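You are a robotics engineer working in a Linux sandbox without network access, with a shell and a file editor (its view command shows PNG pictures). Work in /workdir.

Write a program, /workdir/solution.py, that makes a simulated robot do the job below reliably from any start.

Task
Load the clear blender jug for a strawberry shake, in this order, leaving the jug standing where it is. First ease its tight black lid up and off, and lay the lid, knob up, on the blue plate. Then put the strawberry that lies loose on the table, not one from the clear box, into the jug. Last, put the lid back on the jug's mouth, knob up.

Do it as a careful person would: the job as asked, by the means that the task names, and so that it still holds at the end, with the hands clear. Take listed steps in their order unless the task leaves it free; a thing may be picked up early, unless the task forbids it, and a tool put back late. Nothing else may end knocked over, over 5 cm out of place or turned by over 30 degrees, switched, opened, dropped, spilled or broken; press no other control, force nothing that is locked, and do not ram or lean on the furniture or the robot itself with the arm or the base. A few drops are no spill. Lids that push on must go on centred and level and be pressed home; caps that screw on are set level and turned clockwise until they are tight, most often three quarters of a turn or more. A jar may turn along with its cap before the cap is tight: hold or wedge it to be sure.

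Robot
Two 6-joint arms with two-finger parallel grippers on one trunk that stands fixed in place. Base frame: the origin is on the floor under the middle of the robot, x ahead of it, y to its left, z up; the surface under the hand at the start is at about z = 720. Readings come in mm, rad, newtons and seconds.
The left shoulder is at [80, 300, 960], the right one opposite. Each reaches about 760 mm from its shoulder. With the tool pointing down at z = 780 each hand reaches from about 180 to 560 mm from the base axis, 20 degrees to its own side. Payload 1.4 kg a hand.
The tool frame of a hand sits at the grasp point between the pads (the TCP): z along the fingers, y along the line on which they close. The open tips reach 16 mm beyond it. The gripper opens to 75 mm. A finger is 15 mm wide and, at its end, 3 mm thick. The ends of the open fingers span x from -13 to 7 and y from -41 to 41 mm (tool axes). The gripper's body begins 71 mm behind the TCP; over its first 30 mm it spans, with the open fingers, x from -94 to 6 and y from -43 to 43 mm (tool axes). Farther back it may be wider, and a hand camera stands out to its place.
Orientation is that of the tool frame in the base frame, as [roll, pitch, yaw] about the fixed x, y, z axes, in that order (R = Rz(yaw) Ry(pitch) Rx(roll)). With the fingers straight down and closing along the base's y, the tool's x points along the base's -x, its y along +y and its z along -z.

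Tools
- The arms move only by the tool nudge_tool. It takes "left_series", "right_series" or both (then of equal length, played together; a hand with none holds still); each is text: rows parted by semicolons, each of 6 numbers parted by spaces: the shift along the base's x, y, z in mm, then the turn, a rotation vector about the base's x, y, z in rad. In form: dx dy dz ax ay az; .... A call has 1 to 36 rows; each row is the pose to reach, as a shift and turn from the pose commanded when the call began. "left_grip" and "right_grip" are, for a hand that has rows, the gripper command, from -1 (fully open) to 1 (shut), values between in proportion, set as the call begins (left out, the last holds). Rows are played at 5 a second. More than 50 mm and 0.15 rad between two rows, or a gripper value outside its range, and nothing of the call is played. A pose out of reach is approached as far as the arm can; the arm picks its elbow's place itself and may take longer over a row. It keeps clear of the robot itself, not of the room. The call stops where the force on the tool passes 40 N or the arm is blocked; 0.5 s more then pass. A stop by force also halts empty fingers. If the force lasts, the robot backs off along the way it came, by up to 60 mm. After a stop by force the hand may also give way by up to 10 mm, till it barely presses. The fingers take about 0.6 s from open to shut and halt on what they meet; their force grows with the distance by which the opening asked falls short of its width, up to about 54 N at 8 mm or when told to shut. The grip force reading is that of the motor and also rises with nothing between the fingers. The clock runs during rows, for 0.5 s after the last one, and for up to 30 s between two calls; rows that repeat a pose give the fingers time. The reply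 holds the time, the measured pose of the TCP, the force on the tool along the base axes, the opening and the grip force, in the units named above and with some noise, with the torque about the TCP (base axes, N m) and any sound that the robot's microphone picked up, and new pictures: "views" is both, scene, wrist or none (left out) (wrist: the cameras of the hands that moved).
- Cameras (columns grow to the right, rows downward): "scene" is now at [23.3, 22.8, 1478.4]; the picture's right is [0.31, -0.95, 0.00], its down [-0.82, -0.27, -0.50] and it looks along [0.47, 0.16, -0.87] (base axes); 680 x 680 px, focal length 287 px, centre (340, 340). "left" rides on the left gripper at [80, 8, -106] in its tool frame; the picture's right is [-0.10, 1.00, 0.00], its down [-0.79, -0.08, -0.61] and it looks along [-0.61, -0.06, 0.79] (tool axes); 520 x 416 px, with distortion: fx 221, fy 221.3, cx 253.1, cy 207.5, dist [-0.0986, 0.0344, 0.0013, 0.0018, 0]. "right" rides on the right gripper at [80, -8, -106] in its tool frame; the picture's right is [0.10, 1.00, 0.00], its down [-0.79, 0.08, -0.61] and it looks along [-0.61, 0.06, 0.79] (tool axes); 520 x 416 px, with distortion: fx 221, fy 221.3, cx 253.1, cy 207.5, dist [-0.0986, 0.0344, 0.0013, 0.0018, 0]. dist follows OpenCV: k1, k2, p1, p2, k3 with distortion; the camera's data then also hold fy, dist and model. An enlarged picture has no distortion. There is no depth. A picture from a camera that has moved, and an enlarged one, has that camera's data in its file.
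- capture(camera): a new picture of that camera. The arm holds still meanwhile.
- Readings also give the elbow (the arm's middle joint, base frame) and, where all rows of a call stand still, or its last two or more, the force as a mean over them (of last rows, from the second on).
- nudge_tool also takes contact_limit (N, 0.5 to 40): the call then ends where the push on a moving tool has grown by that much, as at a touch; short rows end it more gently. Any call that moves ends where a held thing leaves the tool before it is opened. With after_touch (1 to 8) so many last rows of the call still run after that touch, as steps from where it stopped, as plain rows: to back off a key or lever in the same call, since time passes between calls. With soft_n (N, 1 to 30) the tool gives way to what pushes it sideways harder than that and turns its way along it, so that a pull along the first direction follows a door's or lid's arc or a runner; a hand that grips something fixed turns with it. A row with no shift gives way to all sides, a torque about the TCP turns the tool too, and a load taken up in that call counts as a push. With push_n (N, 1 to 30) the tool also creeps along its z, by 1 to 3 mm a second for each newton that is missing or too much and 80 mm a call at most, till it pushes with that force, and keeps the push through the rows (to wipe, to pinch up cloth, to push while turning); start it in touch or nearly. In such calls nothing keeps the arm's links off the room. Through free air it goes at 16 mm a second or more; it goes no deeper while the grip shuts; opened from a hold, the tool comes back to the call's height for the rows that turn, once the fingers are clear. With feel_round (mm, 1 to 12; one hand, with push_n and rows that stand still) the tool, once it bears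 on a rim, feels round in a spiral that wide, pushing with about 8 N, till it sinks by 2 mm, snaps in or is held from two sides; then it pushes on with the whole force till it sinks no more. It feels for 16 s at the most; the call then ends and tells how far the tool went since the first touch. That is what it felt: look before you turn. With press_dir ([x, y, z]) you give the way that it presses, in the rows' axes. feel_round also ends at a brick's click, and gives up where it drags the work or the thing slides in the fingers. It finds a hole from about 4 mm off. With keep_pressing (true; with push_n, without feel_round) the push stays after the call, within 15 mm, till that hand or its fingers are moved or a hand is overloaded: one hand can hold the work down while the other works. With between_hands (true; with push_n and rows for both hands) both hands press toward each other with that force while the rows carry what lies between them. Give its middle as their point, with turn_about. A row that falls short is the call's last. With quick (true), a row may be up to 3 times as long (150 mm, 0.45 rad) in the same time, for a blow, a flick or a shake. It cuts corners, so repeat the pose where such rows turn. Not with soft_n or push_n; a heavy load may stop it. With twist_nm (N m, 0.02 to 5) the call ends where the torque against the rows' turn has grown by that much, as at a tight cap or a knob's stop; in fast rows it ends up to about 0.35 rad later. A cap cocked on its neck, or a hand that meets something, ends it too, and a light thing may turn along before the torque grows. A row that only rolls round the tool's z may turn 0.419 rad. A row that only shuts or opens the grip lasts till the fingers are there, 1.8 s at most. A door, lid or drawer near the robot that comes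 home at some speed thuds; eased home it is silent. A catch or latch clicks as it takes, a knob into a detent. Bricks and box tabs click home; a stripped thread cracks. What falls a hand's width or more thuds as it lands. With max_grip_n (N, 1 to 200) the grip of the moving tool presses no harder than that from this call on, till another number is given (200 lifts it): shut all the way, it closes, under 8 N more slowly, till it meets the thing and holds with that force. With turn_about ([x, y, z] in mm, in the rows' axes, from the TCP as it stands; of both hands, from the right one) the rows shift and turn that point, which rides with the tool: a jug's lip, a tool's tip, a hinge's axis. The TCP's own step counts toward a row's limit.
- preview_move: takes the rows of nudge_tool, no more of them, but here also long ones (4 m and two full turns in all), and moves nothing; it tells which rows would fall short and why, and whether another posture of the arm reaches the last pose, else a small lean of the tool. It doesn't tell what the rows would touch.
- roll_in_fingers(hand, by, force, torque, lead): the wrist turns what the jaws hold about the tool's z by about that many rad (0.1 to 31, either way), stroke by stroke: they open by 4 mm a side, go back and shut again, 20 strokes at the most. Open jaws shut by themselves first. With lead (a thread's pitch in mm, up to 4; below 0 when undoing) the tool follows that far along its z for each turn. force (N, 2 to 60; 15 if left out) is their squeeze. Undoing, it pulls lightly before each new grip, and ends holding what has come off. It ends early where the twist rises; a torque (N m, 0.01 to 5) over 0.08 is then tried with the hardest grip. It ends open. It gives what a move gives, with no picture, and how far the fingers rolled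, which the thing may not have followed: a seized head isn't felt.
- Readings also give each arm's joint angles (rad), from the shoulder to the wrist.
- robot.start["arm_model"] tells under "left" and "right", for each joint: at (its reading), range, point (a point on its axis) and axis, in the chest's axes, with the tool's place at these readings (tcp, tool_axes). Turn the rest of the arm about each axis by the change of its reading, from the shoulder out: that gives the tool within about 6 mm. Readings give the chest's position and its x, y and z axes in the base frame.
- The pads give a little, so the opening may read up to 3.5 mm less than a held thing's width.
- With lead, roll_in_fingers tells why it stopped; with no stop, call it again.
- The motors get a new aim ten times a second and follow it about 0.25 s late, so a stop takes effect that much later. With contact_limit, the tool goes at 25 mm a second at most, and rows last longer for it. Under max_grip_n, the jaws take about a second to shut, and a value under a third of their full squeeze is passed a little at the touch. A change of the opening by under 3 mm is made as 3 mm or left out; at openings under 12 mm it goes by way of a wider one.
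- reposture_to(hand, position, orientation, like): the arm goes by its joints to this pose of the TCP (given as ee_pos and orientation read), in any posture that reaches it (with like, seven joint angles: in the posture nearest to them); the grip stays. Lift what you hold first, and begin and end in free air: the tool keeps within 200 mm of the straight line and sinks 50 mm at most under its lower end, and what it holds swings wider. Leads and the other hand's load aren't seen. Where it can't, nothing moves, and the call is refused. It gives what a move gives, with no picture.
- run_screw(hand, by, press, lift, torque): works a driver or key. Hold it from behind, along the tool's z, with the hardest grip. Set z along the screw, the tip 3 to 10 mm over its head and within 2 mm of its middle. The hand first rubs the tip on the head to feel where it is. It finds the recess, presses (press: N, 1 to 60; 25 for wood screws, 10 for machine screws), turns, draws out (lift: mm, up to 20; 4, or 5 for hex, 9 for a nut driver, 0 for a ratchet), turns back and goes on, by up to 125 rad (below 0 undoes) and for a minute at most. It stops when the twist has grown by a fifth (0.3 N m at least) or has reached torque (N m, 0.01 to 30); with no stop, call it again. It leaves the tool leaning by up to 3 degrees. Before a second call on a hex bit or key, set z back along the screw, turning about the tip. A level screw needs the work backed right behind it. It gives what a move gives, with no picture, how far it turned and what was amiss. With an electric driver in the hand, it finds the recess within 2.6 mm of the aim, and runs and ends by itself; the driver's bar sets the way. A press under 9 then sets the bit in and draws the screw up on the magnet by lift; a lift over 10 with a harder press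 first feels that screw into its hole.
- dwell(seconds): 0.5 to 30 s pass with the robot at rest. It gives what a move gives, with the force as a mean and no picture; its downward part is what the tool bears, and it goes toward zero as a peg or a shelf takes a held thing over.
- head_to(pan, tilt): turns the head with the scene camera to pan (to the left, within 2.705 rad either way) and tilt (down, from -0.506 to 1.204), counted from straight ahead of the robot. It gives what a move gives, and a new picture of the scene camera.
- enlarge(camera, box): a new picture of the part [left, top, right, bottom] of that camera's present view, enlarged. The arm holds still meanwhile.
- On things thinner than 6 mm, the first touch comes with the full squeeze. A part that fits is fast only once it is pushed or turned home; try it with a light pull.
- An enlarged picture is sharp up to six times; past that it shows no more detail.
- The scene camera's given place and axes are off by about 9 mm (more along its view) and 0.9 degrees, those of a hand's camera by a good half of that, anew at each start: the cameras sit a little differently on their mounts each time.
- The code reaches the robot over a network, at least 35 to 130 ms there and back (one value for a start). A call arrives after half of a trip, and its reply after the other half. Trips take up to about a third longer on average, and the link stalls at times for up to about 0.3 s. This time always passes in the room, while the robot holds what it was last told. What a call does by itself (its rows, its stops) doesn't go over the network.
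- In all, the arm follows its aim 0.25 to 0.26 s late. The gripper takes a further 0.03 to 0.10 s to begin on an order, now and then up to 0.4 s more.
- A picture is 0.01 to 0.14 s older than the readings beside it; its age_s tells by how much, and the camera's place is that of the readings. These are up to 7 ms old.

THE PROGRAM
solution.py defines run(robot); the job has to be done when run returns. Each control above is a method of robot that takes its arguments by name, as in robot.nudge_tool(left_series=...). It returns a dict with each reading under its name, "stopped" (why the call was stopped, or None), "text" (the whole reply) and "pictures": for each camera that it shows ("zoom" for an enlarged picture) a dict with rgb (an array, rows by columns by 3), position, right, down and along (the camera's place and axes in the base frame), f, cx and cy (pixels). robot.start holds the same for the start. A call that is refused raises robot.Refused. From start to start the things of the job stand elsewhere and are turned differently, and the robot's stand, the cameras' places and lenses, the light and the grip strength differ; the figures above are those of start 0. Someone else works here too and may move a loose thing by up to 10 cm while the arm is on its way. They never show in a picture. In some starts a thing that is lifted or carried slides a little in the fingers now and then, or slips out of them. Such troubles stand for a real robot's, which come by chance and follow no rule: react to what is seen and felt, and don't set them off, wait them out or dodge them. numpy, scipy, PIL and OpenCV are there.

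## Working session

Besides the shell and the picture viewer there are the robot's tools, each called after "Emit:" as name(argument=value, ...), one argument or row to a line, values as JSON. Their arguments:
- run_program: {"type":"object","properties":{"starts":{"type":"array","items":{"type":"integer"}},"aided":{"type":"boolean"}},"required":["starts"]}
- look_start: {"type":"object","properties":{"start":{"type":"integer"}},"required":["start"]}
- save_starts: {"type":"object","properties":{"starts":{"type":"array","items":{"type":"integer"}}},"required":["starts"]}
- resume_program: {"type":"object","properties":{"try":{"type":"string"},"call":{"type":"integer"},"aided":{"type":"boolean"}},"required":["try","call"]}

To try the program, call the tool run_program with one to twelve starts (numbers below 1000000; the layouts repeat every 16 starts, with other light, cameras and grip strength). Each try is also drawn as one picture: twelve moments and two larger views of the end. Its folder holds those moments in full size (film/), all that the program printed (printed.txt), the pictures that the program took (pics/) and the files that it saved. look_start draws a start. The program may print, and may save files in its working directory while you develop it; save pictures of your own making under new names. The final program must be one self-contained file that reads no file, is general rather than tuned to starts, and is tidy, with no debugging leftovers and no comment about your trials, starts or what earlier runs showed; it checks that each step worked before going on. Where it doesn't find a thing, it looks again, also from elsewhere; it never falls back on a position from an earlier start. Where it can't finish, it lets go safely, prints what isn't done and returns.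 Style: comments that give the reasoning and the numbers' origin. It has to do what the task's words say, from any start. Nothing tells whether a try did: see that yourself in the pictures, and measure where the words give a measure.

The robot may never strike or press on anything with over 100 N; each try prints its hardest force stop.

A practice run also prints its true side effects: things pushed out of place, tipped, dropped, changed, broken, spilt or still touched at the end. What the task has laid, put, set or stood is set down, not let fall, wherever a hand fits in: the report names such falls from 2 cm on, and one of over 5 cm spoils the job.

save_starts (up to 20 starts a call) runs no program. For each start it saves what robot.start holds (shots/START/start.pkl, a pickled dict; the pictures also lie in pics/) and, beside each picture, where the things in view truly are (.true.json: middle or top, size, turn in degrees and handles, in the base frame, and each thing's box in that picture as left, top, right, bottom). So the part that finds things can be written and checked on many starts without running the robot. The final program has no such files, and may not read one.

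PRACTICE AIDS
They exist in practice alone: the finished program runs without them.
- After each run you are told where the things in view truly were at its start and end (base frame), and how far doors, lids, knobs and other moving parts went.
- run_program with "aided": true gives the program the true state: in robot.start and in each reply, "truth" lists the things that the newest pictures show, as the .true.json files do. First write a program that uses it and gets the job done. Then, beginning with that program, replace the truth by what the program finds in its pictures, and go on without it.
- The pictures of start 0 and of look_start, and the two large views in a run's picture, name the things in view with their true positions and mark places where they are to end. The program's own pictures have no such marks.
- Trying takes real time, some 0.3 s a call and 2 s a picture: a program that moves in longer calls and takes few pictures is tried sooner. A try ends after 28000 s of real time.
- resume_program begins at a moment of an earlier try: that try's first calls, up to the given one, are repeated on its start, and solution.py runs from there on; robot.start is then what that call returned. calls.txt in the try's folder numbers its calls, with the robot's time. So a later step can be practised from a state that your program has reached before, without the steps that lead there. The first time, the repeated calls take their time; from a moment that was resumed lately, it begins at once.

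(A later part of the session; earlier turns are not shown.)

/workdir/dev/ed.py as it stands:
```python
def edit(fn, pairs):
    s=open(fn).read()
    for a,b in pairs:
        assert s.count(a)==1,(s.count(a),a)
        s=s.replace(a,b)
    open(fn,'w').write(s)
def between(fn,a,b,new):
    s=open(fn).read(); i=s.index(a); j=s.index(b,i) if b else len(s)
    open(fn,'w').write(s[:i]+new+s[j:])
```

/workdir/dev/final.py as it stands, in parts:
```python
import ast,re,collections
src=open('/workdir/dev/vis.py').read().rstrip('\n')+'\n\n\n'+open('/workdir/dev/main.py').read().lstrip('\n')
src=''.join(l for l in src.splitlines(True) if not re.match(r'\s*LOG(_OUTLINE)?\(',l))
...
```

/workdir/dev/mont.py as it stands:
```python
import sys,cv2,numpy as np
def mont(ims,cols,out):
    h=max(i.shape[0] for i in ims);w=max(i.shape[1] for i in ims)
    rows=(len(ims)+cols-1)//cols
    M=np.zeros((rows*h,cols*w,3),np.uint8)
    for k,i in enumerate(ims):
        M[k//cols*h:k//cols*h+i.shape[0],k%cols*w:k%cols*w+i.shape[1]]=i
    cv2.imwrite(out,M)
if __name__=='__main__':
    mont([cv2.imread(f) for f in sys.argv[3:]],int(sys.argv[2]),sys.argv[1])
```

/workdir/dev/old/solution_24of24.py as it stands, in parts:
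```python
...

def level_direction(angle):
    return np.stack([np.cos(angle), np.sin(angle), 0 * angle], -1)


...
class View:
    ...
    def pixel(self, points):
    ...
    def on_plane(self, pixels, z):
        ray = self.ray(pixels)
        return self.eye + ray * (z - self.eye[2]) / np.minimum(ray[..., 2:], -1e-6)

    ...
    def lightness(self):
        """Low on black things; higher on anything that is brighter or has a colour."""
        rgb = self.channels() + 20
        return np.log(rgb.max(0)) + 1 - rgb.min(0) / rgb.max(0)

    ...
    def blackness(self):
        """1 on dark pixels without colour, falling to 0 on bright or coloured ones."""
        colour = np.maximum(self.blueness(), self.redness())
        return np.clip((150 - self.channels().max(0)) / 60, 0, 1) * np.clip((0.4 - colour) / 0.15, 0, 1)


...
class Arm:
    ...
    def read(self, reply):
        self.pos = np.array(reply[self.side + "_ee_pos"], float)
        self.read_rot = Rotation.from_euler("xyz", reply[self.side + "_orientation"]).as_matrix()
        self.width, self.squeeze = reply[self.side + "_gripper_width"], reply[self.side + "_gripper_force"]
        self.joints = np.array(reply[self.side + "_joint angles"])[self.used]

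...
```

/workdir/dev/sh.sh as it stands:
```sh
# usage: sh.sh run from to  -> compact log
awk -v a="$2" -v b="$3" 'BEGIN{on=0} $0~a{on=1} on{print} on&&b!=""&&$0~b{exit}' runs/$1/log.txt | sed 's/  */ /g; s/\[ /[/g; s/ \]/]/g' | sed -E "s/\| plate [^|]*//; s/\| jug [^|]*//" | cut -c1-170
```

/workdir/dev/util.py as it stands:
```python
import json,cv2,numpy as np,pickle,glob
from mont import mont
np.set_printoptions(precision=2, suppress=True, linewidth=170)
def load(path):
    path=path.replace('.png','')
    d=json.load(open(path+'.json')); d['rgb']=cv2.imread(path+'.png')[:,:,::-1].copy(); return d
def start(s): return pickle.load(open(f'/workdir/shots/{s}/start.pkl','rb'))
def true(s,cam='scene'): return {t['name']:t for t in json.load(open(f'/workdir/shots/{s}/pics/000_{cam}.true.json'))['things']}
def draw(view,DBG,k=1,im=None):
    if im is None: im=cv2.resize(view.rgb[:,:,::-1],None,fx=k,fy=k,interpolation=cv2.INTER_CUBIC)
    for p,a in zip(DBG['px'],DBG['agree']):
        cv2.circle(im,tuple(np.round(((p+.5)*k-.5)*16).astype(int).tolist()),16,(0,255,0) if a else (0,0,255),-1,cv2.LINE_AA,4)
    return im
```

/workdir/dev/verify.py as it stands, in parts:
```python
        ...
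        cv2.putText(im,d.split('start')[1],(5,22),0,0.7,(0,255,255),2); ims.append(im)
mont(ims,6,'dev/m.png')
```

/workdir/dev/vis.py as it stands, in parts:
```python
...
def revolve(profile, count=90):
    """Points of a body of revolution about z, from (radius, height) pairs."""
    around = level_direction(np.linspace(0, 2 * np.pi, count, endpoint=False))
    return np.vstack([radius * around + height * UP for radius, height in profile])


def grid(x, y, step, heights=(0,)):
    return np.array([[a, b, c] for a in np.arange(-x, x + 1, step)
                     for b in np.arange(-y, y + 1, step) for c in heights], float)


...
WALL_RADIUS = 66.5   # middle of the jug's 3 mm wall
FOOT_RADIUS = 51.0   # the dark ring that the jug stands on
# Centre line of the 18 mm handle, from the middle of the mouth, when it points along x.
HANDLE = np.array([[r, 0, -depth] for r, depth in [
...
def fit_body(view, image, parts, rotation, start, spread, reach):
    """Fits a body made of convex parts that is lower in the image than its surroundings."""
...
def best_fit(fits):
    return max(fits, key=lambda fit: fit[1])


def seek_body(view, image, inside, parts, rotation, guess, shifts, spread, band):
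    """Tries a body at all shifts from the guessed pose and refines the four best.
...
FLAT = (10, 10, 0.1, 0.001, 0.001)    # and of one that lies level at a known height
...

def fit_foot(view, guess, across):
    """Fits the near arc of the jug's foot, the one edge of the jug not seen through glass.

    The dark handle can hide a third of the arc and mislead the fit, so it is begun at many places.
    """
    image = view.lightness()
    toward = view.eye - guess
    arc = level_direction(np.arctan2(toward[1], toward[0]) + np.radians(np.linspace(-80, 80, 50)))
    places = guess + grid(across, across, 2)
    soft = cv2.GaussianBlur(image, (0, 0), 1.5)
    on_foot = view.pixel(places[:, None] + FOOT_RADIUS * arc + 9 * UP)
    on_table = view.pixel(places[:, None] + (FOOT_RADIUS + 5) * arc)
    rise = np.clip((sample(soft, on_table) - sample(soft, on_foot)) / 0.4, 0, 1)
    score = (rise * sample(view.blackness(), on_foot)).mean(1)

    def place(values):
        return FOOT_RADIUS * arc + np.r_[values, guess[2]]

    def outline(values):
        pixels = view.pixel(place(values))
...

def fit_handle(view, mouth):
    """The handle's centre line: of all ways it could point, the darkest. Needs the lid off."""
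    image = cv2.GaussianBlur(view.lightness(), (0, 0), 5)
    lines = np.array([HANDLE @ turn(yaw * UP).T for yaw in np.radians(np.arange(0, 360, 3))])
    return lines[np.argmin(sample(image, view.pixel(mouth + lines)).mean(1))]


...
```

```bash
cd /workdir && grep -n "^seat\|^gauge\|^camera\|^ease\|^find lid\|^end" runs/062_start84/log.txt | cut -c1-160; sh dev/sh.sh 062_start84 "^gauge left" "^ease" | grep "^near\|^held\|^foot\|^hover"; echo ....; awk '/^in jug/{n++} n>=2' runs/062_start84/log.txt | sed 's/  */ /g; s/\[ /[/g; s/ \]/]/g; s/| plate [^|]*//; s/| strawberry [^|]*//' | cut -c1-150 | awk '/SETBACK/{n++} n>=1' | grep -v "^left" | tail -70
```

```text
1:camera left [-4.8  4.9  4.4] 0.94
4:camera right [ 1.4 -4.8 -4.6] 0.97
10:find lid [486.9 -51.  927.1] [0.2 0.3] 0.89
15:seat [486.9 -51.  925. ] [0.2 0.3] foot [485.9 -50.3 720. ]
19:gauge right [-8.2  1.9  2.4] [ 1.6  1.1 -1.2] 36.00
25:gauge left [-5.3 -3.3  1.4] [-1.1  0.5  0.8] 36.00
31:find lid [486.8 -51.  925.1] [0.2 0.3] 0.90
35:find lid [487.1 -51.1 924.8] [0.2 0.3] 0.91
61:ease [0.1 0.1 0. ] 0.42
320:find lid [486.4 -54.3 924.4] [0.1 0.2] 0.96
324:end [-0.5 -3.2 -0.6] [-0.  -0.1]
foot [0.1 0.1 0.] 0.40 14
foot [0.1 0.1 0.] 0.40 110
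hover [479.2 -57.4 926.9] [-0.6 0.2] 1.00
near [476.9 -58.1 927.8] [-0.6 0.2] 0.92 miss [0.6 1.9 22.1]
near [476.5 -58.6 927.9] [-0.6 0.2] 0.91 miss [3.9 -2.6 14.4]
near [477.4 -58.5 927.9] [-0.6 0.3] 0.76 miss [-0.3 -1.7 -2.8]
held [476.5 -60. 928.2] [-0.6 0.3] 0.80 slid [-0.9 -1.5 0.3] [-0. 0.]
foot [0.1 0.1 0.] 0.40 14
foot [0.1 0.1 0.] 0.40 110
....
near [442.2 138.4 738.1] [0.5 1.8] 0.71 miss [-4.5 3.2 19.4]
 #140 capture left | lid [439, 142, 746] t0 y-162 | jug [454, -51, 823] t0 y179
near [442. 137.2 737.9] [0.5 1.7] 0.63 miss [0.4 1.9 10.6]
 #142 capture left | lid [439, 142, 746] t0 y-162 | jug [454, -51, 823] t0 y179
near [439.7 137.8 737.6] [0.5 1.7] 0.54 miss [4.7 -1. 0.6]
 #144 capture left | lid [439, 142, 746] t0 y-162 | jug [454, -51, 823] t0 y179
near [438.9 137.3 737.6] [0.5 1.6] 0.50 miss [1.8 0.1 -1.5]
 #146 capture left | lid [439, 143, 746] t0 y-162 | jug [454, -51, 823] t0 y179
held [439. 137.8 737.7] [0.4 1.5] 0.51 slid [0.2 0.5 0.1] [-0. -0.1]
 #152 capture left | lid [469, -55, 994] t2 y-179 | jug [454, -51, 823] t0 y179
held [467.8 -59.3 990.3] [-1.5 -1.4] 0.82 slid [0.6 0.2 -1.7] [-0.8 -0.6]
 #154 capture left | lid [469, -55, 968] t0 y-179 | jug [454, -51, 823] t0 y179
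held [467.7 -60.8 964.5] [-0.2 -0.1] 0.88 slid [-0.8 -0.5 0.8] [0. -0.]
 #155 enlarge scene | lid [469, -55, 968] t0 y-179 | jug [454, -51, 823] t0 y179
foot [9. 0.1 0.] 0.40 14
foot [9. 0.1 0.] 0.40 110
lower [0.3 -0.5 31.5] [0. -0.1] 0.00
lower [0.5 -0.3 25.6] [0. 0.] 0.00
lower [0.5 -0.3 18.9] [0.1 0.1] 0.00
lower [0.7 -1.5 12.7] [-0.2 -0.2] 0.00
lower [2.5 -4.1 12.9] [-0.9 -0.7] 0.00
lower [3.4 -2.9 13.] [-1.2 -0.9] 0.00
lower [2.4 -3.6 13.1] [-1.1 -1.] 0.00
lower [2.6 -2.9 12.5] [-0.9 -0.7] 0.00
SETBACK the lid comes to rest too high
right t 190.40 pos [258.7 -400.2 1012.8] by [0.2 0.4 2.3] f [0.6 0.5 -1.5] w 74.80 0.00 
 #168 capture left | lid [472, -56, 995] t1 y-179 | jug [454, -51, 823] t0 y179
held [470. -61.4 991.7] [-0.6 -0.9] 0.87 slid [0. 0.2 0.3] [0.1 0.1]
 #170 capture left | lid [470, -56, 969] t1 y-179 | jug [454, -51, 823] t0 y179
held [468.6 -60.9 964.7] [-0.2 -0.3] 0.88 slid [-0.1 -0.1 -0.1] [-0.1 -0.1]
 #171 enlarge scene | lid [470, -56, 968] t1 y-179 | jug [454, -51, 823] t0 y179
foot [8.9 0.1 0.] 0.38 14
foot [8.9 0.1 0.] 0.38 110
lower [-0.1 0.9 26.6] [0.1 0.2] 0.00
lower [-0.4 -0.4 23.4] [0. 0.] 0.00
lower [0.5 0.2 18.6] [-0. -0.1] 0.00
lower [-0.3 -0.8 13.1] [-0.1 -0.1] 0.00
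lower [2.6 -2.8 13.7] [-1.1 -0.9] 0.00
lower [2.2 -3.2 13.3] [-1. -0.9] 0.00
lower [2.5 -2.6 12.6] [-0.8 -0.7] 0.00
lower [2.6 -2.4 12.4] [-0.9 -0.6] 0.00
SETBACK the lid comes to rest too high
right t 207.10 pos [259.3 -399.2 1016.] by [1.3 0.2 2.2] f [-0.9 0. -2.2] w 74.80 0.00 
 #184 capture left | lid [471, -56, 982] t1 y-179 | jug [454, -51, 823] t0 y178
held [469.3 -60.7 979.2] [0.3 0.4] 0.92 slid [0.1 -0.1 -0.] [0.1 0.1]
 #186 capture left | lid [469, -55, 965] t1 y-179 | jug [454, -51, 823] t0 y178
held [467.8 -60.7 961.5] [-0.3 -0.3] 0.90 slid [0.2 0. -0.2] [-0. -0.]
 #187 enlarge scene | lid [469, -55, 965] t1 y-179 | jug [454, -51, 823] t0 y178
foot [8.9 0.1 0.] 0.44 14
lower [-4.1 -2.2 36.2] [-0.6 -0.7] 0.00
lower [0.7 -0.2 30.4] [-0.2 -0.1] 0.00
lower [1.2 -0.7 28.7] [-0.3 -0.1] 0.00
lower [0.6 -0. 21.8] [-0.1 0.1] 0.00
lower [-0.5 0. 13.2] [0.1 0.1] 0.00
lower [-0.3 0.1 9.2] [-0. 0.] 0.00
lower [0.8 -0.4 6.1] [-0.1 -0.1] 0.00
lower [0.9 -0.2 0.6] [-0.1 -0.3] 0.00
lower [0. -1.1 1.2] [-0.4 -0.6] 0.00
lower [0.4 -0.3 0.3] [-0.6 -0.8] 1.38
lower [0.1 0.1 -0.4] [-0.6 -0.6] 2.79
lower [-0.5 0.7 -1.2] [-0.5 -0.4] 4.18
lower [-1.3 0.7 -2.2] [-0.3 -0.] 5.54
 #206 capture scene | lid [478, -55, 932] t0 y-179 | jug [454, -51, 823] t0 y179
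 #207 enlarge scene | lid [478, -55, 932] t0 y-179 | jug [454, -51, 823] t0 y179
flat lid [486.2 -52.6 925.] [486. -54.3 925.] [0. 0.] 0.96
find lid [486.4 -54.3 924.4] [0.1 0.2] 0.96
 #208 enlarge scene | lid [478, -55, 932] t0 y-179 | jug [454, -51, 823] t0 y179
foot [0. 0.1 0.] 0.38 14
foot [0. 0.1 0.] 0.38 110
end [-0.5 -3.2 -0.6] [-0. -0.1]
```

```bash
cd /workdir && for r in 062_start88 062_start84; do grep -n -B1 "^foot\|^ease\|^seat" runs/$r/log.txt | grep -v "^--" | sed 's/  */ /g; s/|.*//' | tr '\n' ';' | cut -c1-1500; echo; echo; ls runs/$r/pics | grep zoom.png | tr '\n' ' '; echo; done; cat dev/feet.py
```

```text
14- #9 enlarge scene ;15:seat [443.1 15.7 925. ] [0.4 0.3] foot [441.8 17.4 720. ];36- #22 enlarge scene ;37:foot [-0. 0. 0.] 0.40 14;38:foot [-0. 0. 0.] 0.40 110;54- #33 enlarge scene ;55:foot [-0. -0. 0.] 0.36 14;56:foot [-0. -0.1 0. ] 0.36 110;61- #38 enlarge scene ;62:ease [-0.1 -0.5 0. ] 0.38;99- #62 enlarge scene ;100:foot [-11.5 -1.2 0. ] 0.76 14;152- #99 enlarge scene ;153:foot [-0.1 -0. 0. ] 0.60 14;183- #121 enlarge scene ;184:foot [11.6 1.2 0. ] 0.40 14;185:foot [11.6 1.2 0. ] 0.40 110;213- #138 enlarge scene ;214:foot [11.5 1.2 0. ] 0.34 14;215:foot [11.5 1.2 0. ] 0.34 110;240- #153 enlarge scene ;241:foot [11.5 1.2 0. ] 0.40 14;242:foot [11.5 1.2 0. ] 0.40 110;273- #171 enlarge scene ;274:foot [11.5 1.3 0. ] 0.38 14;275:foot [11.5 1.3 0. ] 0.38 110;304- #188 enlarge scene ;305:foot [11.6 2.3 0. ] 0.38 14;306:foot [11.6 2.3 0. ] 0.38 110;337- #206 enlarge scene ;338:foot [11.5 1.7 0. ] 0.38 14;339:foot [11.5 1.7 0. ] 0.38 110;370- #224 enlarge scene ;371:foot [11.3 2.1 0. ] 0.38 14;372:foot [11.3 2.1 0. ] 0.38 110;401- #241 enlarge scene ;402:foot [10.8 2.4 0. ] 0.40 14;403:foot [10.8 2.4 0. ] 0.40 110;


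007_zoom.png 009_zoom.png 010_zoom.png 022_zoom.png 024_zoom.png 025_zoom.png 037_zoom.png 044_zoom.png 050_zoom.png 069_zoom.png 071_zoom.png 072_zoom.png 074_zoom.png 075_zoom.png 113_zoom.png 115_zoom.png 116_zoom.png 141_zoom.png 160_zoom.png 177_zoom.png 196_zoom.png 215_zoom.png 235_zoom.png 254_zoom.png 272_zoom.png 
14- #9 enlarge scene ;15:seat [486.9 -51. 925. ] [0.2 0.3] foot [485.9 -50.3 720. ];36- #22 enlarge scene ;37:foot [0.1 0.1 0. ] 0.40 14;38:foot [0.1 0.1 0. ] 0.40 110;54- #33 enlarge scene ;55:foot [0.1 0.1 0. ] 0.40 14;56:foot [0.1 0.1 0. ] 0.40 110;60- #37 enlarge scene ;61:ease [0.1 0.1 0. ] 0.42;100- #62 enlarge scene ;101:foot [-8.9 -0.1 0. ] 0.82 14;161- #107 enlarge scene ;162:foot [ 0. -0.1 0. ] 0.80 14;195- #133 enlarge scene ;196:foot [0. 0. 0.] 0.76 14;226- #155 enlarge scene ;227:foot [9. 0.1 0. ] 0.40 14;228:foot [9. 0.1 0. ] 0.40 110;255- #171 enlarge scene ;256:foot [8.9 0.1 0. ] 0.38 14;257:foot [8.9 0.1 0. ] 0.38 110;284- #187 enlarge scene ;285:foot [8.9 0.1 0. ] 0.44 14;321- #208 enlarge scene ;322:foot [0. 0.1 0. ] 0.38 14;323:foot [0. 0.1 0. ] 0.38 110;


007_zoom.png 009_zoom.png 010_zoom.png 022_zoom.png 024_zoom.png 025_zoom.png 038_zoom.png 043_zoom.png 049_zoom.png 069_zoom.png 071_zoom.png 072_zoom.png 074_zoom.png 075_zoom.png 122_zoom.png 124_zoom.png 125_zoom.png 153_zoom.png 154_zoom.png 178_zoom.png 196_zoom.png 214_zoom.png 236_zoom.png 237_zoom.png 
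import sys,os,pickle,glob,io,contextlib,numpy as np
sys.path.insert(0,'/workdir/dev')
from replay import Mock
def one(d):
    os.makedirs('/tmp/rp%d'%os.getpid(),exist_ok=True); os.chdir('/tmp/rp%d'%os.getpid())
    g={}; exec(open(d+'/solution.py').read(),g); rec=[]; fit=g['fit_foot']
    def hook(view,guess,across):
        r=fit(view,guess,across); f=sys._getframe(1)
        who=f.f_code.co_name if f.f_code.co_name!='follow_jug' else f.f_back.f_code.co_name
        if not rec or rec[-1]['view']['rgb'] is not view.rgb: rec.append(dict(run=d[-11:],who=who,view=dict(view.__dict__),guess=guess.copy(),res=r))
        return r
    g['fit_foot']=hook
    try:
        with contextlib.redirect_stdout(io.StringIO()): g['run'](Mock(d))
    except Exception as e: print(d,repr(e))
    return rec[:12]
if __name__=='__main__':
    from multiprocessing import Pool
    ds=sorted(glob.glob('/workdir/runs/053_*'))+sorted(glob.glob('/workdir/runs/047_*'))+['/workdir/runs/056_start59']
    with Pool(2) as p: R=sum(p.map(one,ds),[])
    pickle.dump(R,open('/workdir/dev/feet.pkl','wb')); print(len(R))
```

```bash
cd /workdir && cat > dev/t25.py <<'E'
import sys,glob,numpy as np,cv2
sys.path.insert(0,'dev')
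from util import load
from mont import mont
g={}; exec(open('dev/old/solution_24of24.py').read(),g)
ims=[]
for run,foot,shift,pics in [('062_start88',[441.8,17.4,720],-5.4,['025','072','141']),('062_start84',[485.9,-50.3,720],-2.1,['025','072','154'])]:
    for p in pics:
        v=g['View'](load(f'runs/{run}/pics/{p}_zoom.png'),(0,0,shift)); foot=np.array(foot,float)
        f,m=g['fit_foot'](v,foot,14)
        c=v.pixel(foot); k=2
        x0,y0=int(c[0]-130),int(c[1]-140)
        im=cv2.resize(v.rgb[y0:y0+260,x0:x0+260,::-1],None,fx=k,fy=k,interpolation=cv2.INTER_CUBIC)
        for q,col in ((foot,(0,255,0)),(f,(0,0,255))):
            t=v.eye-q; arc=g['level_direction'](np.arctan2(t[1],t[0])+np.radians(np.linspace(-80,80,18)))
            for px in v.pixel(q+51*arc): cv2.circle(im,(int((px[0]-x0+.5)*k),int((px[1]-y0+.5)*k)),2,col,-1)
        cv2.putText(im,'%s %s %.2f'%(run[-2:],p,m),(5,22),0,0.7,(0,255,255),2); ims.append(im)
mont(ims,3,'dev/m.png')
E
python3 dev/t25.py
```

```text
(no output)
```

View /workdir/dev/m.png

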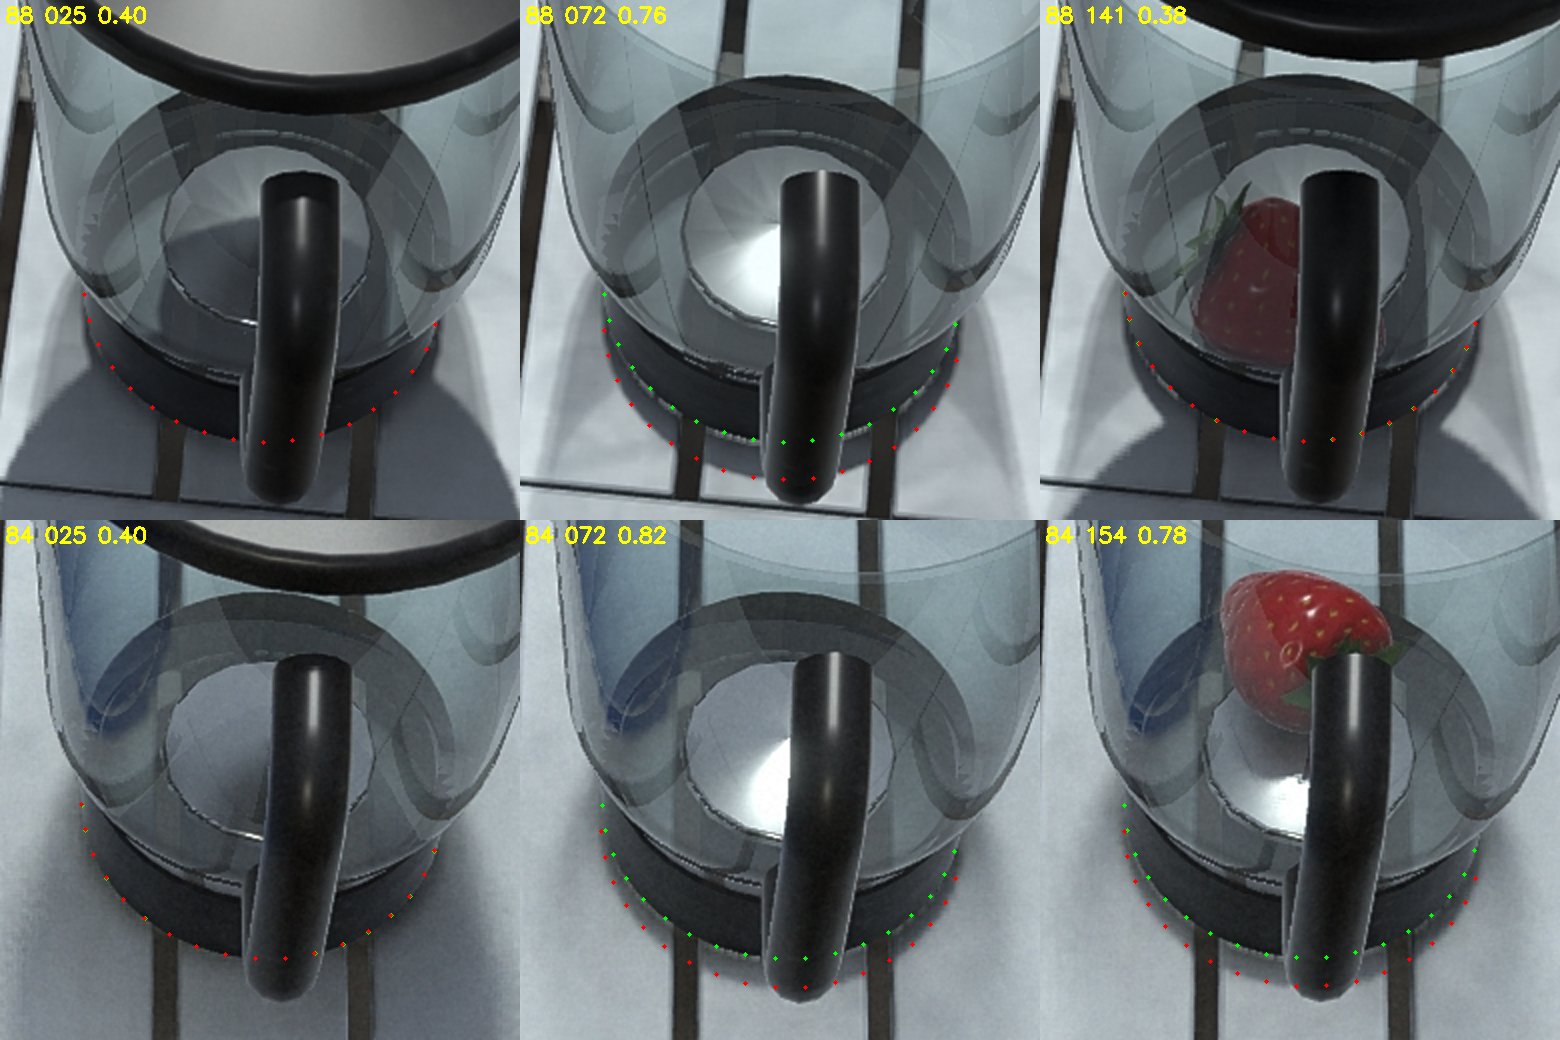

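```bash
cd /workdir && nproc && cat > dev/jugset.py <<'E'
# all head close-ups of the jug, with the place of its axis as the seated lid shows it at the start
import sys,glob,numpy as np,pickle
sys.path.insert(0,'/workdir/dev')
from util import load
g={}; exec(open('/workdir/dev/old/solution_24of24.py').read(),g)
def one(d):
    zs=[f for f in sorted(glob.glob(d+'/pics/*zoom.png'))]
    if len(zs)<10: return []
    v=g['View'](load(zs[0])); rough=np.r_[v.on_plane(v.size/2.0,925.0),0,0]
    lid,m=g['fit_lid'](v,rough,np.arange(-40,41,4)[:,None]*g['unit'](rough[:3]-v.eye))
    if m<0.6: return []
    shift=np.array([0,0,925-lid[2]]); foot=np.r_[lid[:2],720.0]
    ref=g['View'](load(zs[2]),shift); out=[]
    for f in zs[2:]:
        v=g['View'](load(f),shift)
        if g['apart'](v.on_plane(v.size/2.0,845.0),foot)<16 and abs(v.f[0]/ref.f[0]-1)<0.03: out.append((f,shift,foot))
    return out
if __name__=='__main__':
    from multiprocessing import Pool
    ds=[d for k in ('047','048','049','053','054','058','059','061','062') for d in sorted(glob.glob('/workdir/runs/%s_*'%k))]
    with Pool(2) as p: R=sum(p.map(one,ds),[])
    pickle.dump(R,open('/workdir/dev/jugset.pkl','wb')); print(len(ds),len({r[0].split('/')[3] for r in R}),len(R))
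E
time python3 dev/jugset.py
```

```text
2
73 71 887
real	0m19.900s
user	0m34.878s
sys	0m1.343s
```

```bash
cd /workdir && cat > dev/t26.py <<'E'
import sys,glob,numpy as np,pickle,cv2
sys.path.insert(0,'/workdir/dev')
from util import load
from mont import mont
g={}; exec(open('/workdir/dev/old/solution_24of24.py').read(),g)
R=pickle.load(open('dev/jugset.pkl','rb'))
first={}
for f,shift,foot in R: first.setdefault(f.split('/')[3],[]).append((f,shift,foot))
# mean picture in a frame square to the line of sight, and the far arc's radius and height
res=[];acc=0;n=0
for run,L in first.items():
    v0=g['View'](load(L[0][0]),L[0][1]); foot,m=g['fit_foot'](v0,L[0][2],6)
    f,shift,_=L[min(5,len(L)-1)]; v=g['View'](load(f),shift); im=v.lightness()
    t=v.eye-foot; a=np.arctan2(t[1],t[0])
    arc=g['level_direction'](a+np.pi+np.radians(np.linspace(-80,80,50)))
    place=lambda val: foot+val[0]*arc+val[1]*g['UP']
    def outline(val):
        px=v.pixel(place(val)); return place,g['outward_normals'](px,np.gradient(px,axis=0))
    best=max((g['fit_edges'](v,im,outline,[51,h],(2,4),(4,3,2)) for h in (10,14,18,22,26)),key=lambda x:x[1])
    res.append(np.r_[best[0],best[1],m,foot[:2]-L[0][2][:2]])
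    s=g['unit'](foot-v.eye); ac=g['unit'](np.cross(s,g['UP'])); dn=np.cross(s,ac)
    u=np.linspace(-90,90,720); P=foot+10*g['UP']+u[None,:,None]*ac+u[:,None,None]*dn
    acc=acc+g['sample'](im,v.pixel(P)); n+=1
res=np.array(res); print(np.percentile(res,[0,5,25,50,75,95,100],axis=0))
acc=acc/n; cv2.imwrite('dev/m.png',(255*(acc-acc.min())/np.ptp(acc)).astype(np.uint8))
E
python3 dev/t26.py
```

```text
[[50.37 28.28  0.54  0.4  -4.83 -3.53]
 [50.8  28.99  0.65  0.44 -3.79 -1.9 ]
 [51.02 29.63  0.73  0.62 -1.72 -0.54]
 [51.18 30.13  0.8   0.7  -0.91  0.7 ]
 [51.32 30.73  0.88  0.81 -0.03  1.65]
 [51.56 31.15  0.94  0.93  1.35  2.82]
 [52.46 31.5   0.98  0.96  3.81  4.01]]
```

View /workdir/dev/m.png

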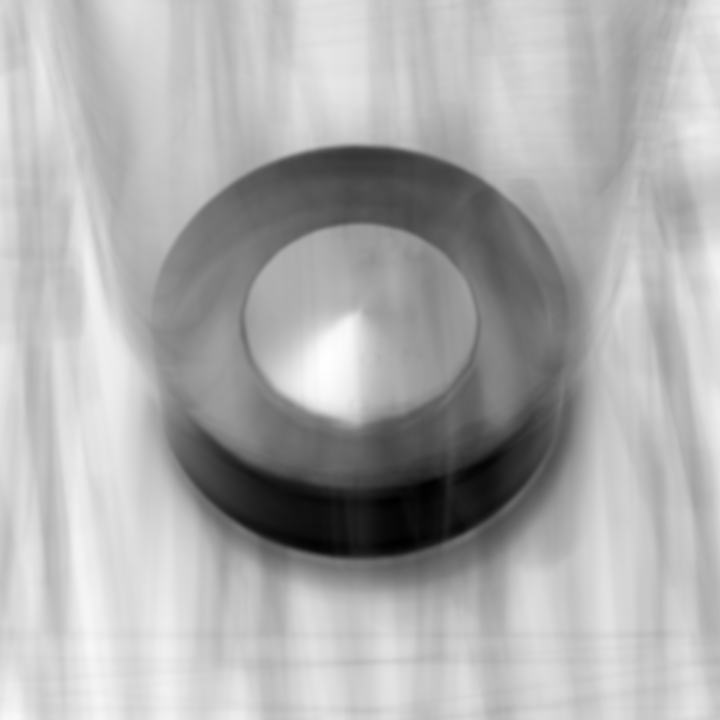

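```bash
cd /workdir && cat > dev/t27.py <<'E'
import sys,glob,numpy as np,pickle,cv2,time
sys.path.insert(0,'/workdir/dev')
from util import load
cv2.setNumThreads(1)
g={}; exec(open('/workdir/dev/old/solution_24of24.py').read(),g)
FOOT=[g['revolve']([(51,0),(51,30)])]
def new(v,guess,across):
    p,m=g['seek_body'](v,v.lightness(),v.blackness(),FOOT,g['lid_rotation'],np.r_[guess,0,0],g['grid'](across,across,3),g['FLAT'],4)
    return p[:3],m
def one(L):
    rng=np.random.default_rng(len(L[0][0])); out=[]
    v0=g['View'](load(L[0][0]),L[0][1]); ref,_=new(v0,L[0][2],6)
    for f,shift,_ in L:
        v=g['View'](load(f),shift)
        o,om=g['fit_foot'](v,ref,14); n,nm=new(v,ref,15)
        d=g['level_direction'](rng.uniform(0,6.28))
        t=time.time(); w,wm=new(v,ref+d*rng.uniform(20,100),111); t=time.time()-t
        x,xm=new(v,ref+d*rng.uniform(35,100),15)
        out.append((f,g['apart'](o,ref),om,g['apart'](n,ref),nm,g['apart'](w,ref),wm,g['apart'](x,ref),xm,t,g['apart'](ref,L[0][2])))
    return out
if __name__=='__main__':
    R=pickle.load(open('dev/jugset.pkl','rb')); runs={}
    for r in R: runs.setdefault(r[0].split('/')[3],[]).append(r)
    from multiprocessing import Pool
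    with Pool(2) as p: O=sum(p.map(one,list(runs.values()),1),[])
    pickle.dump(O,open('dev/t27.pkl','wb'))
    A=np.array([o[1:] for o in O]); print('old err, m | new err, m | wide err, m | absent err, m | time | ref-lid'); print(np.percentile(A,[0,1,5,50,95,99,100],axis=0))
    print('old >4mm',(A[:,0]>4).sum(),'new >4mm',(A[:,2]>4).sum(),'wide >4mm',(A[:,4]>4).sum())
    for o in O:
        if o[3]>3.5 or o[5]>3.5 or o[4]<0.45 or (o[7]>4 and o[8]>0.35): print(o[0][14:],np.round(o[1:9],2))
E
time python3 dev/t27.py
```

```text
old err, m | new err, m | wide err, m | absent err, m | time | ref-lid
[[  0.     0.3    0.     0.24   0.     0.14   0.01   0.04   0.13   0.53]
 [  0.02   0.36   0.     0.38   0.     0.38   0.02   0.05   0.13   0.53]
 [  0.04   0.42   0.     0.45   0.     0.45  17.91   0.08   0.14   0.71]
 [  0.14   0.7    0.08   0.61   0.08   0.61  59.56   0.12   0.18   2.06]
 [  0.39   0.92   0.28   0.76   0.28   0.76  99.7    0.18   0.21   4.1 ]
 [  9.16   0.96   0.72   0.79   0.72   0.79 110.22   0.73   0.21   5.59]
 [ 11.65   0.98  10.26   0.83  96.4    0.83 117.73   0.82   0.23   5.59]]
old >4mm 16 new >4mm 2 wide >4mm 2
047_start41/pics/115_zoom.png [ 0.16  0.62 10.2   0.26  0.04  0.43 68.35  0.1 ]
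047_start41/pics/118_zoom.png [ 0.16  0.6  10.26  0.27 10.24  0.26 97.63  0.14]
047_start41/pics/145_zoom.png [ 0.14  0.58  0.04  0.42  0.05  0.42 43.75  0.11]
047_start41/pics/162_zoom.png [ 0.18  0.58  0.1   0.41  0.1   0.41 61.79  0.15]
047_start43/pics/120_zoom.png [ 0.2   0.68  0.09  0.45  0.08  0.45 96.11  0.12]
047_start44/pics/130_zoom.png [0.09 0.7  0.06 0.71 0.06 0.71 9.28 0.39]
047_start46/pics/171_zoom.png [0.13 0.6  0.28 0.63 0.28 0.63 9.35 0.4 ]
047_start51/pics/164_zoom.png [ 0.01  0.58  0.05  0.43  0.05  0.43 71.49  0.12]
047_start52/pics/037_zoom.png [ 0.11  0.58  0.1   0.45  0.1   0.45 49.21  0.11]
047_start52/pics/167_zoom.png [ 0.13  0.54  0.1   0.42  0.11  0.42 49.63  0.14]
049_start44/pics/254_zoom.png [0.1  0.72 0.07 0.72 0.07 0.72 9.29 0.38]
049_start46/pics/200_zoom.png [0.08 0.6  0.22 0.63 0.22 0.63 9.39 0.4 ]
049_start50/pics/163_zoom.png [0.11 0.74 0.21 0.67 0.21 0.67 9.49 0.41]
053_start48/pics/010_zoom.png [ 0.28  0.58  0.    0.4   0.01  0.41 13.73  0.12]
053_start48/pics/025_zoom.png [ 0.32  0.58  0.02  0.41  0.02  0.41 59.99  0.12]
053_start48/pics/037_zoom.png [ 0.39  0.56  0.12  0.38  0.12  0.38 67.51  0.11]
053_start48/pics/161_zoom.png [ 0.32  0.56  0.08  0.39  0.09  0.39 68.29  0.13]
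053_start54/pics/038_zoom.png [ 0.03  0.82  0.02  0.45  0.02  0.45 47.34  0.04]
053_start54/pics/161_zoom.png [ 0.02  0.82  0.04  0.45  0.04  0.45 39.6   0.15]
053_start57/pics/162_zoom.png [ 0.17  0.66  0.18  0.41  0.18  0.42 60.66  0.14]
053_start59/pics/114_zoom.png [ 0.08  0.56  0.1   0.45  0.1   0.45 99.26  0.17]
053_start59/pics/141_zoom.png [ 0.15  0.56  0.18  0.45  0.18  0.45 58.45  0.16]
058_start64/pics/010_zoom.png [ 0.78  0.52  0.01  0.37  0.01  0.37 13.77  0.16]
058_start64/pics/025_zoom.png [ 0.35  0.52  0.06  0.38  0.06  0.38 59.78  0.15]
058_start64/pics/037_zoom.png [ 0.28  0.54  0.07  0.33 96.4   0.14 62.03  0.11]
058_start64/pics/159_zoom.png [ 1.86  0.44  0.05  0.36  0.05  0.38 70.5   0.16]
058_start72/pics/037_zoom.png [ 0.06  0.48  0.12  0.43  0.12  0.43 52.57  0.09]
058_start73/pics/116_zoom.png [ 0.11  0.6   0.16  0.45  0.16  0.45 78.94  0.13]
058_start73/pics/119_zoom.png [ 0.15  0.62  0.15  0.45  0.15  0.45 97.11  0.14]
058_start73/pics/148_zoom.png [ 0.17  0.62  0.09  0.43  0.09  0.43 47.99  0.1 ]
058_start73/pics/169_zoom.png [ 0.18  0.64  0.01  0.39  0.01  0.39 61.48  0.15]
059_start79/pics/167_zoom.png [ 0.13  0.66  0.19  0.45  0.19  0.45 45.07  0.11]
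061_start80/pics/010_zoom.png [ 0.09  0.5   0.01  0.41  0.    0.41 10.06  0.14]
061_start80/pics/025_zoom.png [ 0.14  0.52  0.07  0.42  0.07  0.42 46.08  0.1 ]
061_start80/pics/040_zoom.png [ 0.03  0.5   0.04  0.37  0.04  0.38 60.21  0.15]
061_start80/pics/163_zoom.png [ 0.74  0.5   0.18  0.41  0.19  0.4  70.69  0.14]
061_start84/pics/038_zoom.png [ 0.16  0.4   0.02  0.43  0.02  0.43 52.33  0.13]
061_start84/pics/118_zoom.png [ 9.45  0.72  0.08  0.42  0.07  0.42 66.23  0.09]
061_start84/pics/121_zoom.png [ 9.15  0.72  0.05  0.45  0.05  0.45 91.71  0.15]
061_start84/pics/146_zoom.png [ 0.2   0.34  0.04  0.43  0.04  0.43 36.36  0.18]
061_start84/pics/218_zoom.png [ 0.19  0.36  0.05  0.45  0.05  0.45 48.75  0.17]
061_start84/pics/271_zoom.png [ 0.26  0.4   0.27  0.37  0.28  0.37 93.93  0.09]
061_start86/pics/010_zoom.png [ 0.07  0.72  0.01  0.42  0.    0.42 40.08  0.17]
061_start86/pics/025_zoom.png [ 0.06  0.7   0.02  0.41  0.02  0.41 38.6   0.1 ]
061_start86/pics/037_zoom.png [ 0.05  0.72  0.02  0.4   0.02  0.4  50.48  0.05]
061_start86/pics/166_zoom.png [ 0.05  0.7   0.02  0.42  0.02  0.42 38.52  0.13]
061_start88/pics/037_zoom.png [ 0.25  0.36  0.04  0.43  0.04  0.43 50.51  0.12]
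061_start89/pics/118_zoom.png [ 0.05  0.6   0.05  0.42  0.05  0.42 83.02  0.13]
061_start89/pics/121_zoom.png [  0.1    0.6    0.04   0.43   0.04   0.43 105.51   0.14]
061_start89/pics/150_zoom.png [ 0.1   0.62  0.06  0.43  0.07  0.42 58.7   0.14]
061_start89/pics/180_zoom.png [ 0.15  0.6   0.06  0.42  0.06  0.42 61.36  0.15]
061_start89/pics/200_zoom.png [ 0.31  0.6   3.66  0.24  3.66  0.24 18.56  0.09]
061_start90/pics/217_zoom.png [ 0.23  0.64  0.23  0.45  0.22  0.45 31.49  0.09]
061_start91/pics/116_zoom.png [ 0.17  0.66  0.18  0.45  0.18  0.45 90.62  0.14]
061_start91/pics/187_zoom.png [ 0.27  0.62  0.25  0.45  0.25  0.45 37.41  0.11]
061_start92/pics/038_zoom.png [ 0.07  0.66  0.01  0.45  0.01  0.45 71.81  0.1 ]
062_start84/pics/038_zoom.png [ 0.13  0.4   0.1   0.45  0.1   0.45 52.29  0.14]
062_start84/pics/122_zoom.png [ 8.95  0.78  0.16  0.41  0.16  0.41 56.21  0.11]
062_start84/pics/125_zoom.png [  9.     0.78   0.15   0.41   0.15   0.41 101.48   0.13]
062_start84/pics/154_zoom.png [ 8.99  0.78  0.15  0.4   0.15  0.4  37.22  0.14]
062_start84/pics/178_zoom.png [ 0.08  0.4   0.07  0.39  0.06  0.39 51.69  0.14]
062_start84/pics/196_zoom.png [ 0.05  0.38  0.05  0.38  0.05  0.38 26.8   0.14]
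062_start84/pics/214_zoom.png [ 0.09  0.44  0.06  0.41  0.06  0.41 21.27  0.1 ]
062_start84/pics/237_zoom.png [ 0.09  0.38  0.07  0.37  0.07  0.37 47.99  0.15]
062_start88/pics/037_zoom.png [ 0.32  0.38  0.01  0.42  0.01  0.42 50.57  0.14]
real	4m30.083s
user	8m20.523s
sys	0m28.499s
```

```bash
cd /workdir && python3 - <<'E'
import sys; sys.path.insert(0,'dev')
from ed import edit, between
between('dev/vis.py','def fit_foot(','def fit_handle(','''def fit_foot(view, guess, across):
    """The jug's foot, by its whole outline: its shadow on the table mimics the near half.

    The jug has most likely stayed put, so the guess, refined within 3 mm, is a candidate as well.
    """
    image, start = view.lightness(), np.r_[guess, 0, 0]
    pose, match = best_fit([fit_body(view, image, FOOT, lid_rotation, start, FLAT, 3), seek_body(
        view, image, view.blackness(), FOOT, lid_rotation, start, grid(across, across, 3), FLAT, band=4)])
    return pose[:3], match


''')
edit('dev/vis.py',[("FOOT_RADIUS = 51.0   # the dark ring that the jug stands on\n","FOOT = [revolve([(51, 0), (51, 30)])]   # the dark base that the jug stands on\n")])
E
grep -n "FOOT_RADIUS\|FOOT_VIEW\|fit_foot\|ATTEMPTS" dev/vis.py dev/main.py; sed -n 380,394p dev/main.py; sed -n 540,584p dev/main.py
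cat > dev/t28.py <<'E'
import sys,glob,numpy as np,pickle,cv2,time
sys.path.insert(0,'/workdir/dev')
from util import load
cv2.setNumThreads(1)
g={'LOG':lambda*a:0,'LOG_OUTLINE':lambda*a:0}; exec(open('/workdir/dev/vis.py').read(),g); new=g['fit_foot']
def one(L):
    rng=np.random.default_rng(int(L[0][2][0]*100)); out=[]
    v0=g['View'](load(L[0][0]),L[0][1]); ref,_=new(v0,L[0][2],6)
    for f,shift,_ in L:
        v=g['View'](load(f),shift)
        n,nm=new(v,ref,111)
        d=g['level_direction'](rng.uniform(0,6.28))
        w,wm=new(v,ref+d*np.exp(rng.uniform(np.log(3),np.log(100))),111)
        out.append((f,g['apart'](n,ref),nm,g['apart'](w,ref),wm))
    return out
if __name__=='__main__':
    R=pickle.load(open('dev/jugset.pkl','rb')); runs={}
    for r in R: runs.setdefault(r[0].split('/')[3],[]).append(r)
    from multiprocessing import Pool
    with Pool(2) as p: O=sum(p.map(one,list(runs.values()),1),[])
    A=np.array([o[1:] for o in O]); print('stay err, m | moved err, m'); print(np.percentile(A,[0,0.5,1,5,50,95,99,100],axis=0))
    for o in O:
        if o[1]>2 or o[3]>2 or o[2]<0.38: print(o[0][14:],np.round(o[1:],2))
E
time python3 dev/t28.py
```

```text
dev/vis.py:376:def fit_foot(view, guess, across):
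dev/main.py:277:ATTEMPTS = 8          # for each step
dev/main.py:281:FOOT_VIEW = 0.4       # the jug's foot has 0.45 to 0.95, other dark curves up to 0.35
dev/main.py:386:            foot, match = fit_foot(view, self.foot, across)
dev/main.py:388:            if match > FOOT_VIEW:
dev/main.py:405:        self.foot, _ = fit_foot(self.jug_view(), self.seat[:3] - JUG_HEIGHT * UP, 6)
dev/main.py:546:            foot, match = fit_foot(self.jug_view(), self.foot, 20)
dev/main.py:820:        for _ in range(ATTEMPTS):

    def follow_jug(self):
        """Takes in a shift of the jug that its foot shows: a nudge, or else the 10 cm by which
        someone may have moved it. Returns the head camera's view of the jug."""
        view = self.jug_view()
        for across in (14, 110):
            foot, match = fit_foot(view, self.foot, across)
            LOG('foot', foot - self.foot, match, across)
            if match > FOOT_VIEW:
                self.seat[:3] += foot - self.foot
                self.foot = foot
                break
        return view

    def survey(self):
        self.follow_jug()
        # Where the lid sits now is where this arm has to bring it back to.
        arm.offset = lid[:3] - self.seat[:3]
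        for rock in (0.04, 0.07, 0.1):
            self.lift_lid(lid, heading)
            # A foot that has risen by 18 mm seems some 12 mm further from the head camera.
            foot, match = fit_foot(self.jug_view(), self.foot, 20)
            LOG('ease', foot - self.foot, match)
            if match > PART_VIEW and apart(foot, self.foot) < 6:
                return
            self.set_down(lid[:3], heading, leeway=4, force=1.5)
            for side in (1, -2, 2, -1):
                arm.shift(twist=side * rock * level_direction(heading), hold=1)
        self.set_down(lid[:3], heading, leeway=4, force=1.5)
        arm.let_go()
        raise Setback("the jug comes up with its lid")

    def set_down(self, place, heading, leeway, force):
        """Lowers the lid until it bears within leeway of the place's height, then presses it.

        The force reading is mostly the joints' friction, so a touch is told by the hand
        ceasing to sink. The press is taken back at the end, or the opened hand would jump.
        """
        arm = self.left
        stalls, pressed = 0, 0.0
        for _ in range(30):
            lid = self.held_lid()
            gap = lid[2] - place[2]
            if stalls and gap < leeway:
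                pressed += arm.press(lid[:3], 1.5)
            else:
                # The soft wrist pushes the lid 2 mm ahead at the touch, so the last 9 mm aim that much short.
                aim = place - (2 if gap < 9 else 0) * level_direction(heading)
                arm.trim(*self.lid_grip(np.r_[aim[:2], lid[2] - np.clip(gap + 1, 3, 6)], heading), step=3)
            stalls = stalls + 1 if lid[2] - self.held_lid()[2] < 1.5 else 0
            LOG('lower', self.held_lid() - np.r_[place, 0, 0], pressed)
            if stalls and pressed >= force:
                arm.press(lid[:3], 1.5 - pressed)
                return
            if stalls > 3 and not pressed:
                break
        raise Setback("the lid comes to rest too high")

    def lay_lid(self):
        arm = self.left
stay err, m | moved err, m
[[ 0.    0.33  0.    0.2 ]
 [ 0.    0.37  0.    0.28]
 [ 0.    0.39  0.    0.37]
 [ 0.    0.45  0.    0.43]
 [ 0.08  0.61  0.08  0.61]
 [ 0.28  0.76  0.28  0.76]
 [ 0.58  0.79  0.91  0.79]
 [ 1.49  0.83 11.6   0.83]]
047_start41/pics/115_zoom.png [ 0.05  0.45 10.17  0.24]
053_start57/pics/115_zoom.png [ 0.14  0.48 10.26  0.26]
058_start64/pics/010_zoom.png [0.01 0.37 0.   0.37]
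058_start64/pics/037_zoom.png [0.07 0.33 0.07 0.32]
058_start64/pics/159_zoom.png [0.05 0.36 0.06 0.36]
061_start80/pics/040_zoom.png [0.04 0.37 0.04 0.37]
061_start84/pics/271_zoom.png [0.27 0.37 0.27 0.37]
061_start89/pics/180_zoom.png [0.06 0.42 3.88 0.23]
061_start89/pics/200_zoom.png [0.18 0.42 3.67 0.24]
061_start91/pics/113_zoom.png [ 0.18  0.46 11.6   0.2 ]
062_start84/pics/237_zoom.png [0.07 0.37 0.07 0.37]
real	2m51.779s
user	5m13.937s
sys	0m21.787s
```

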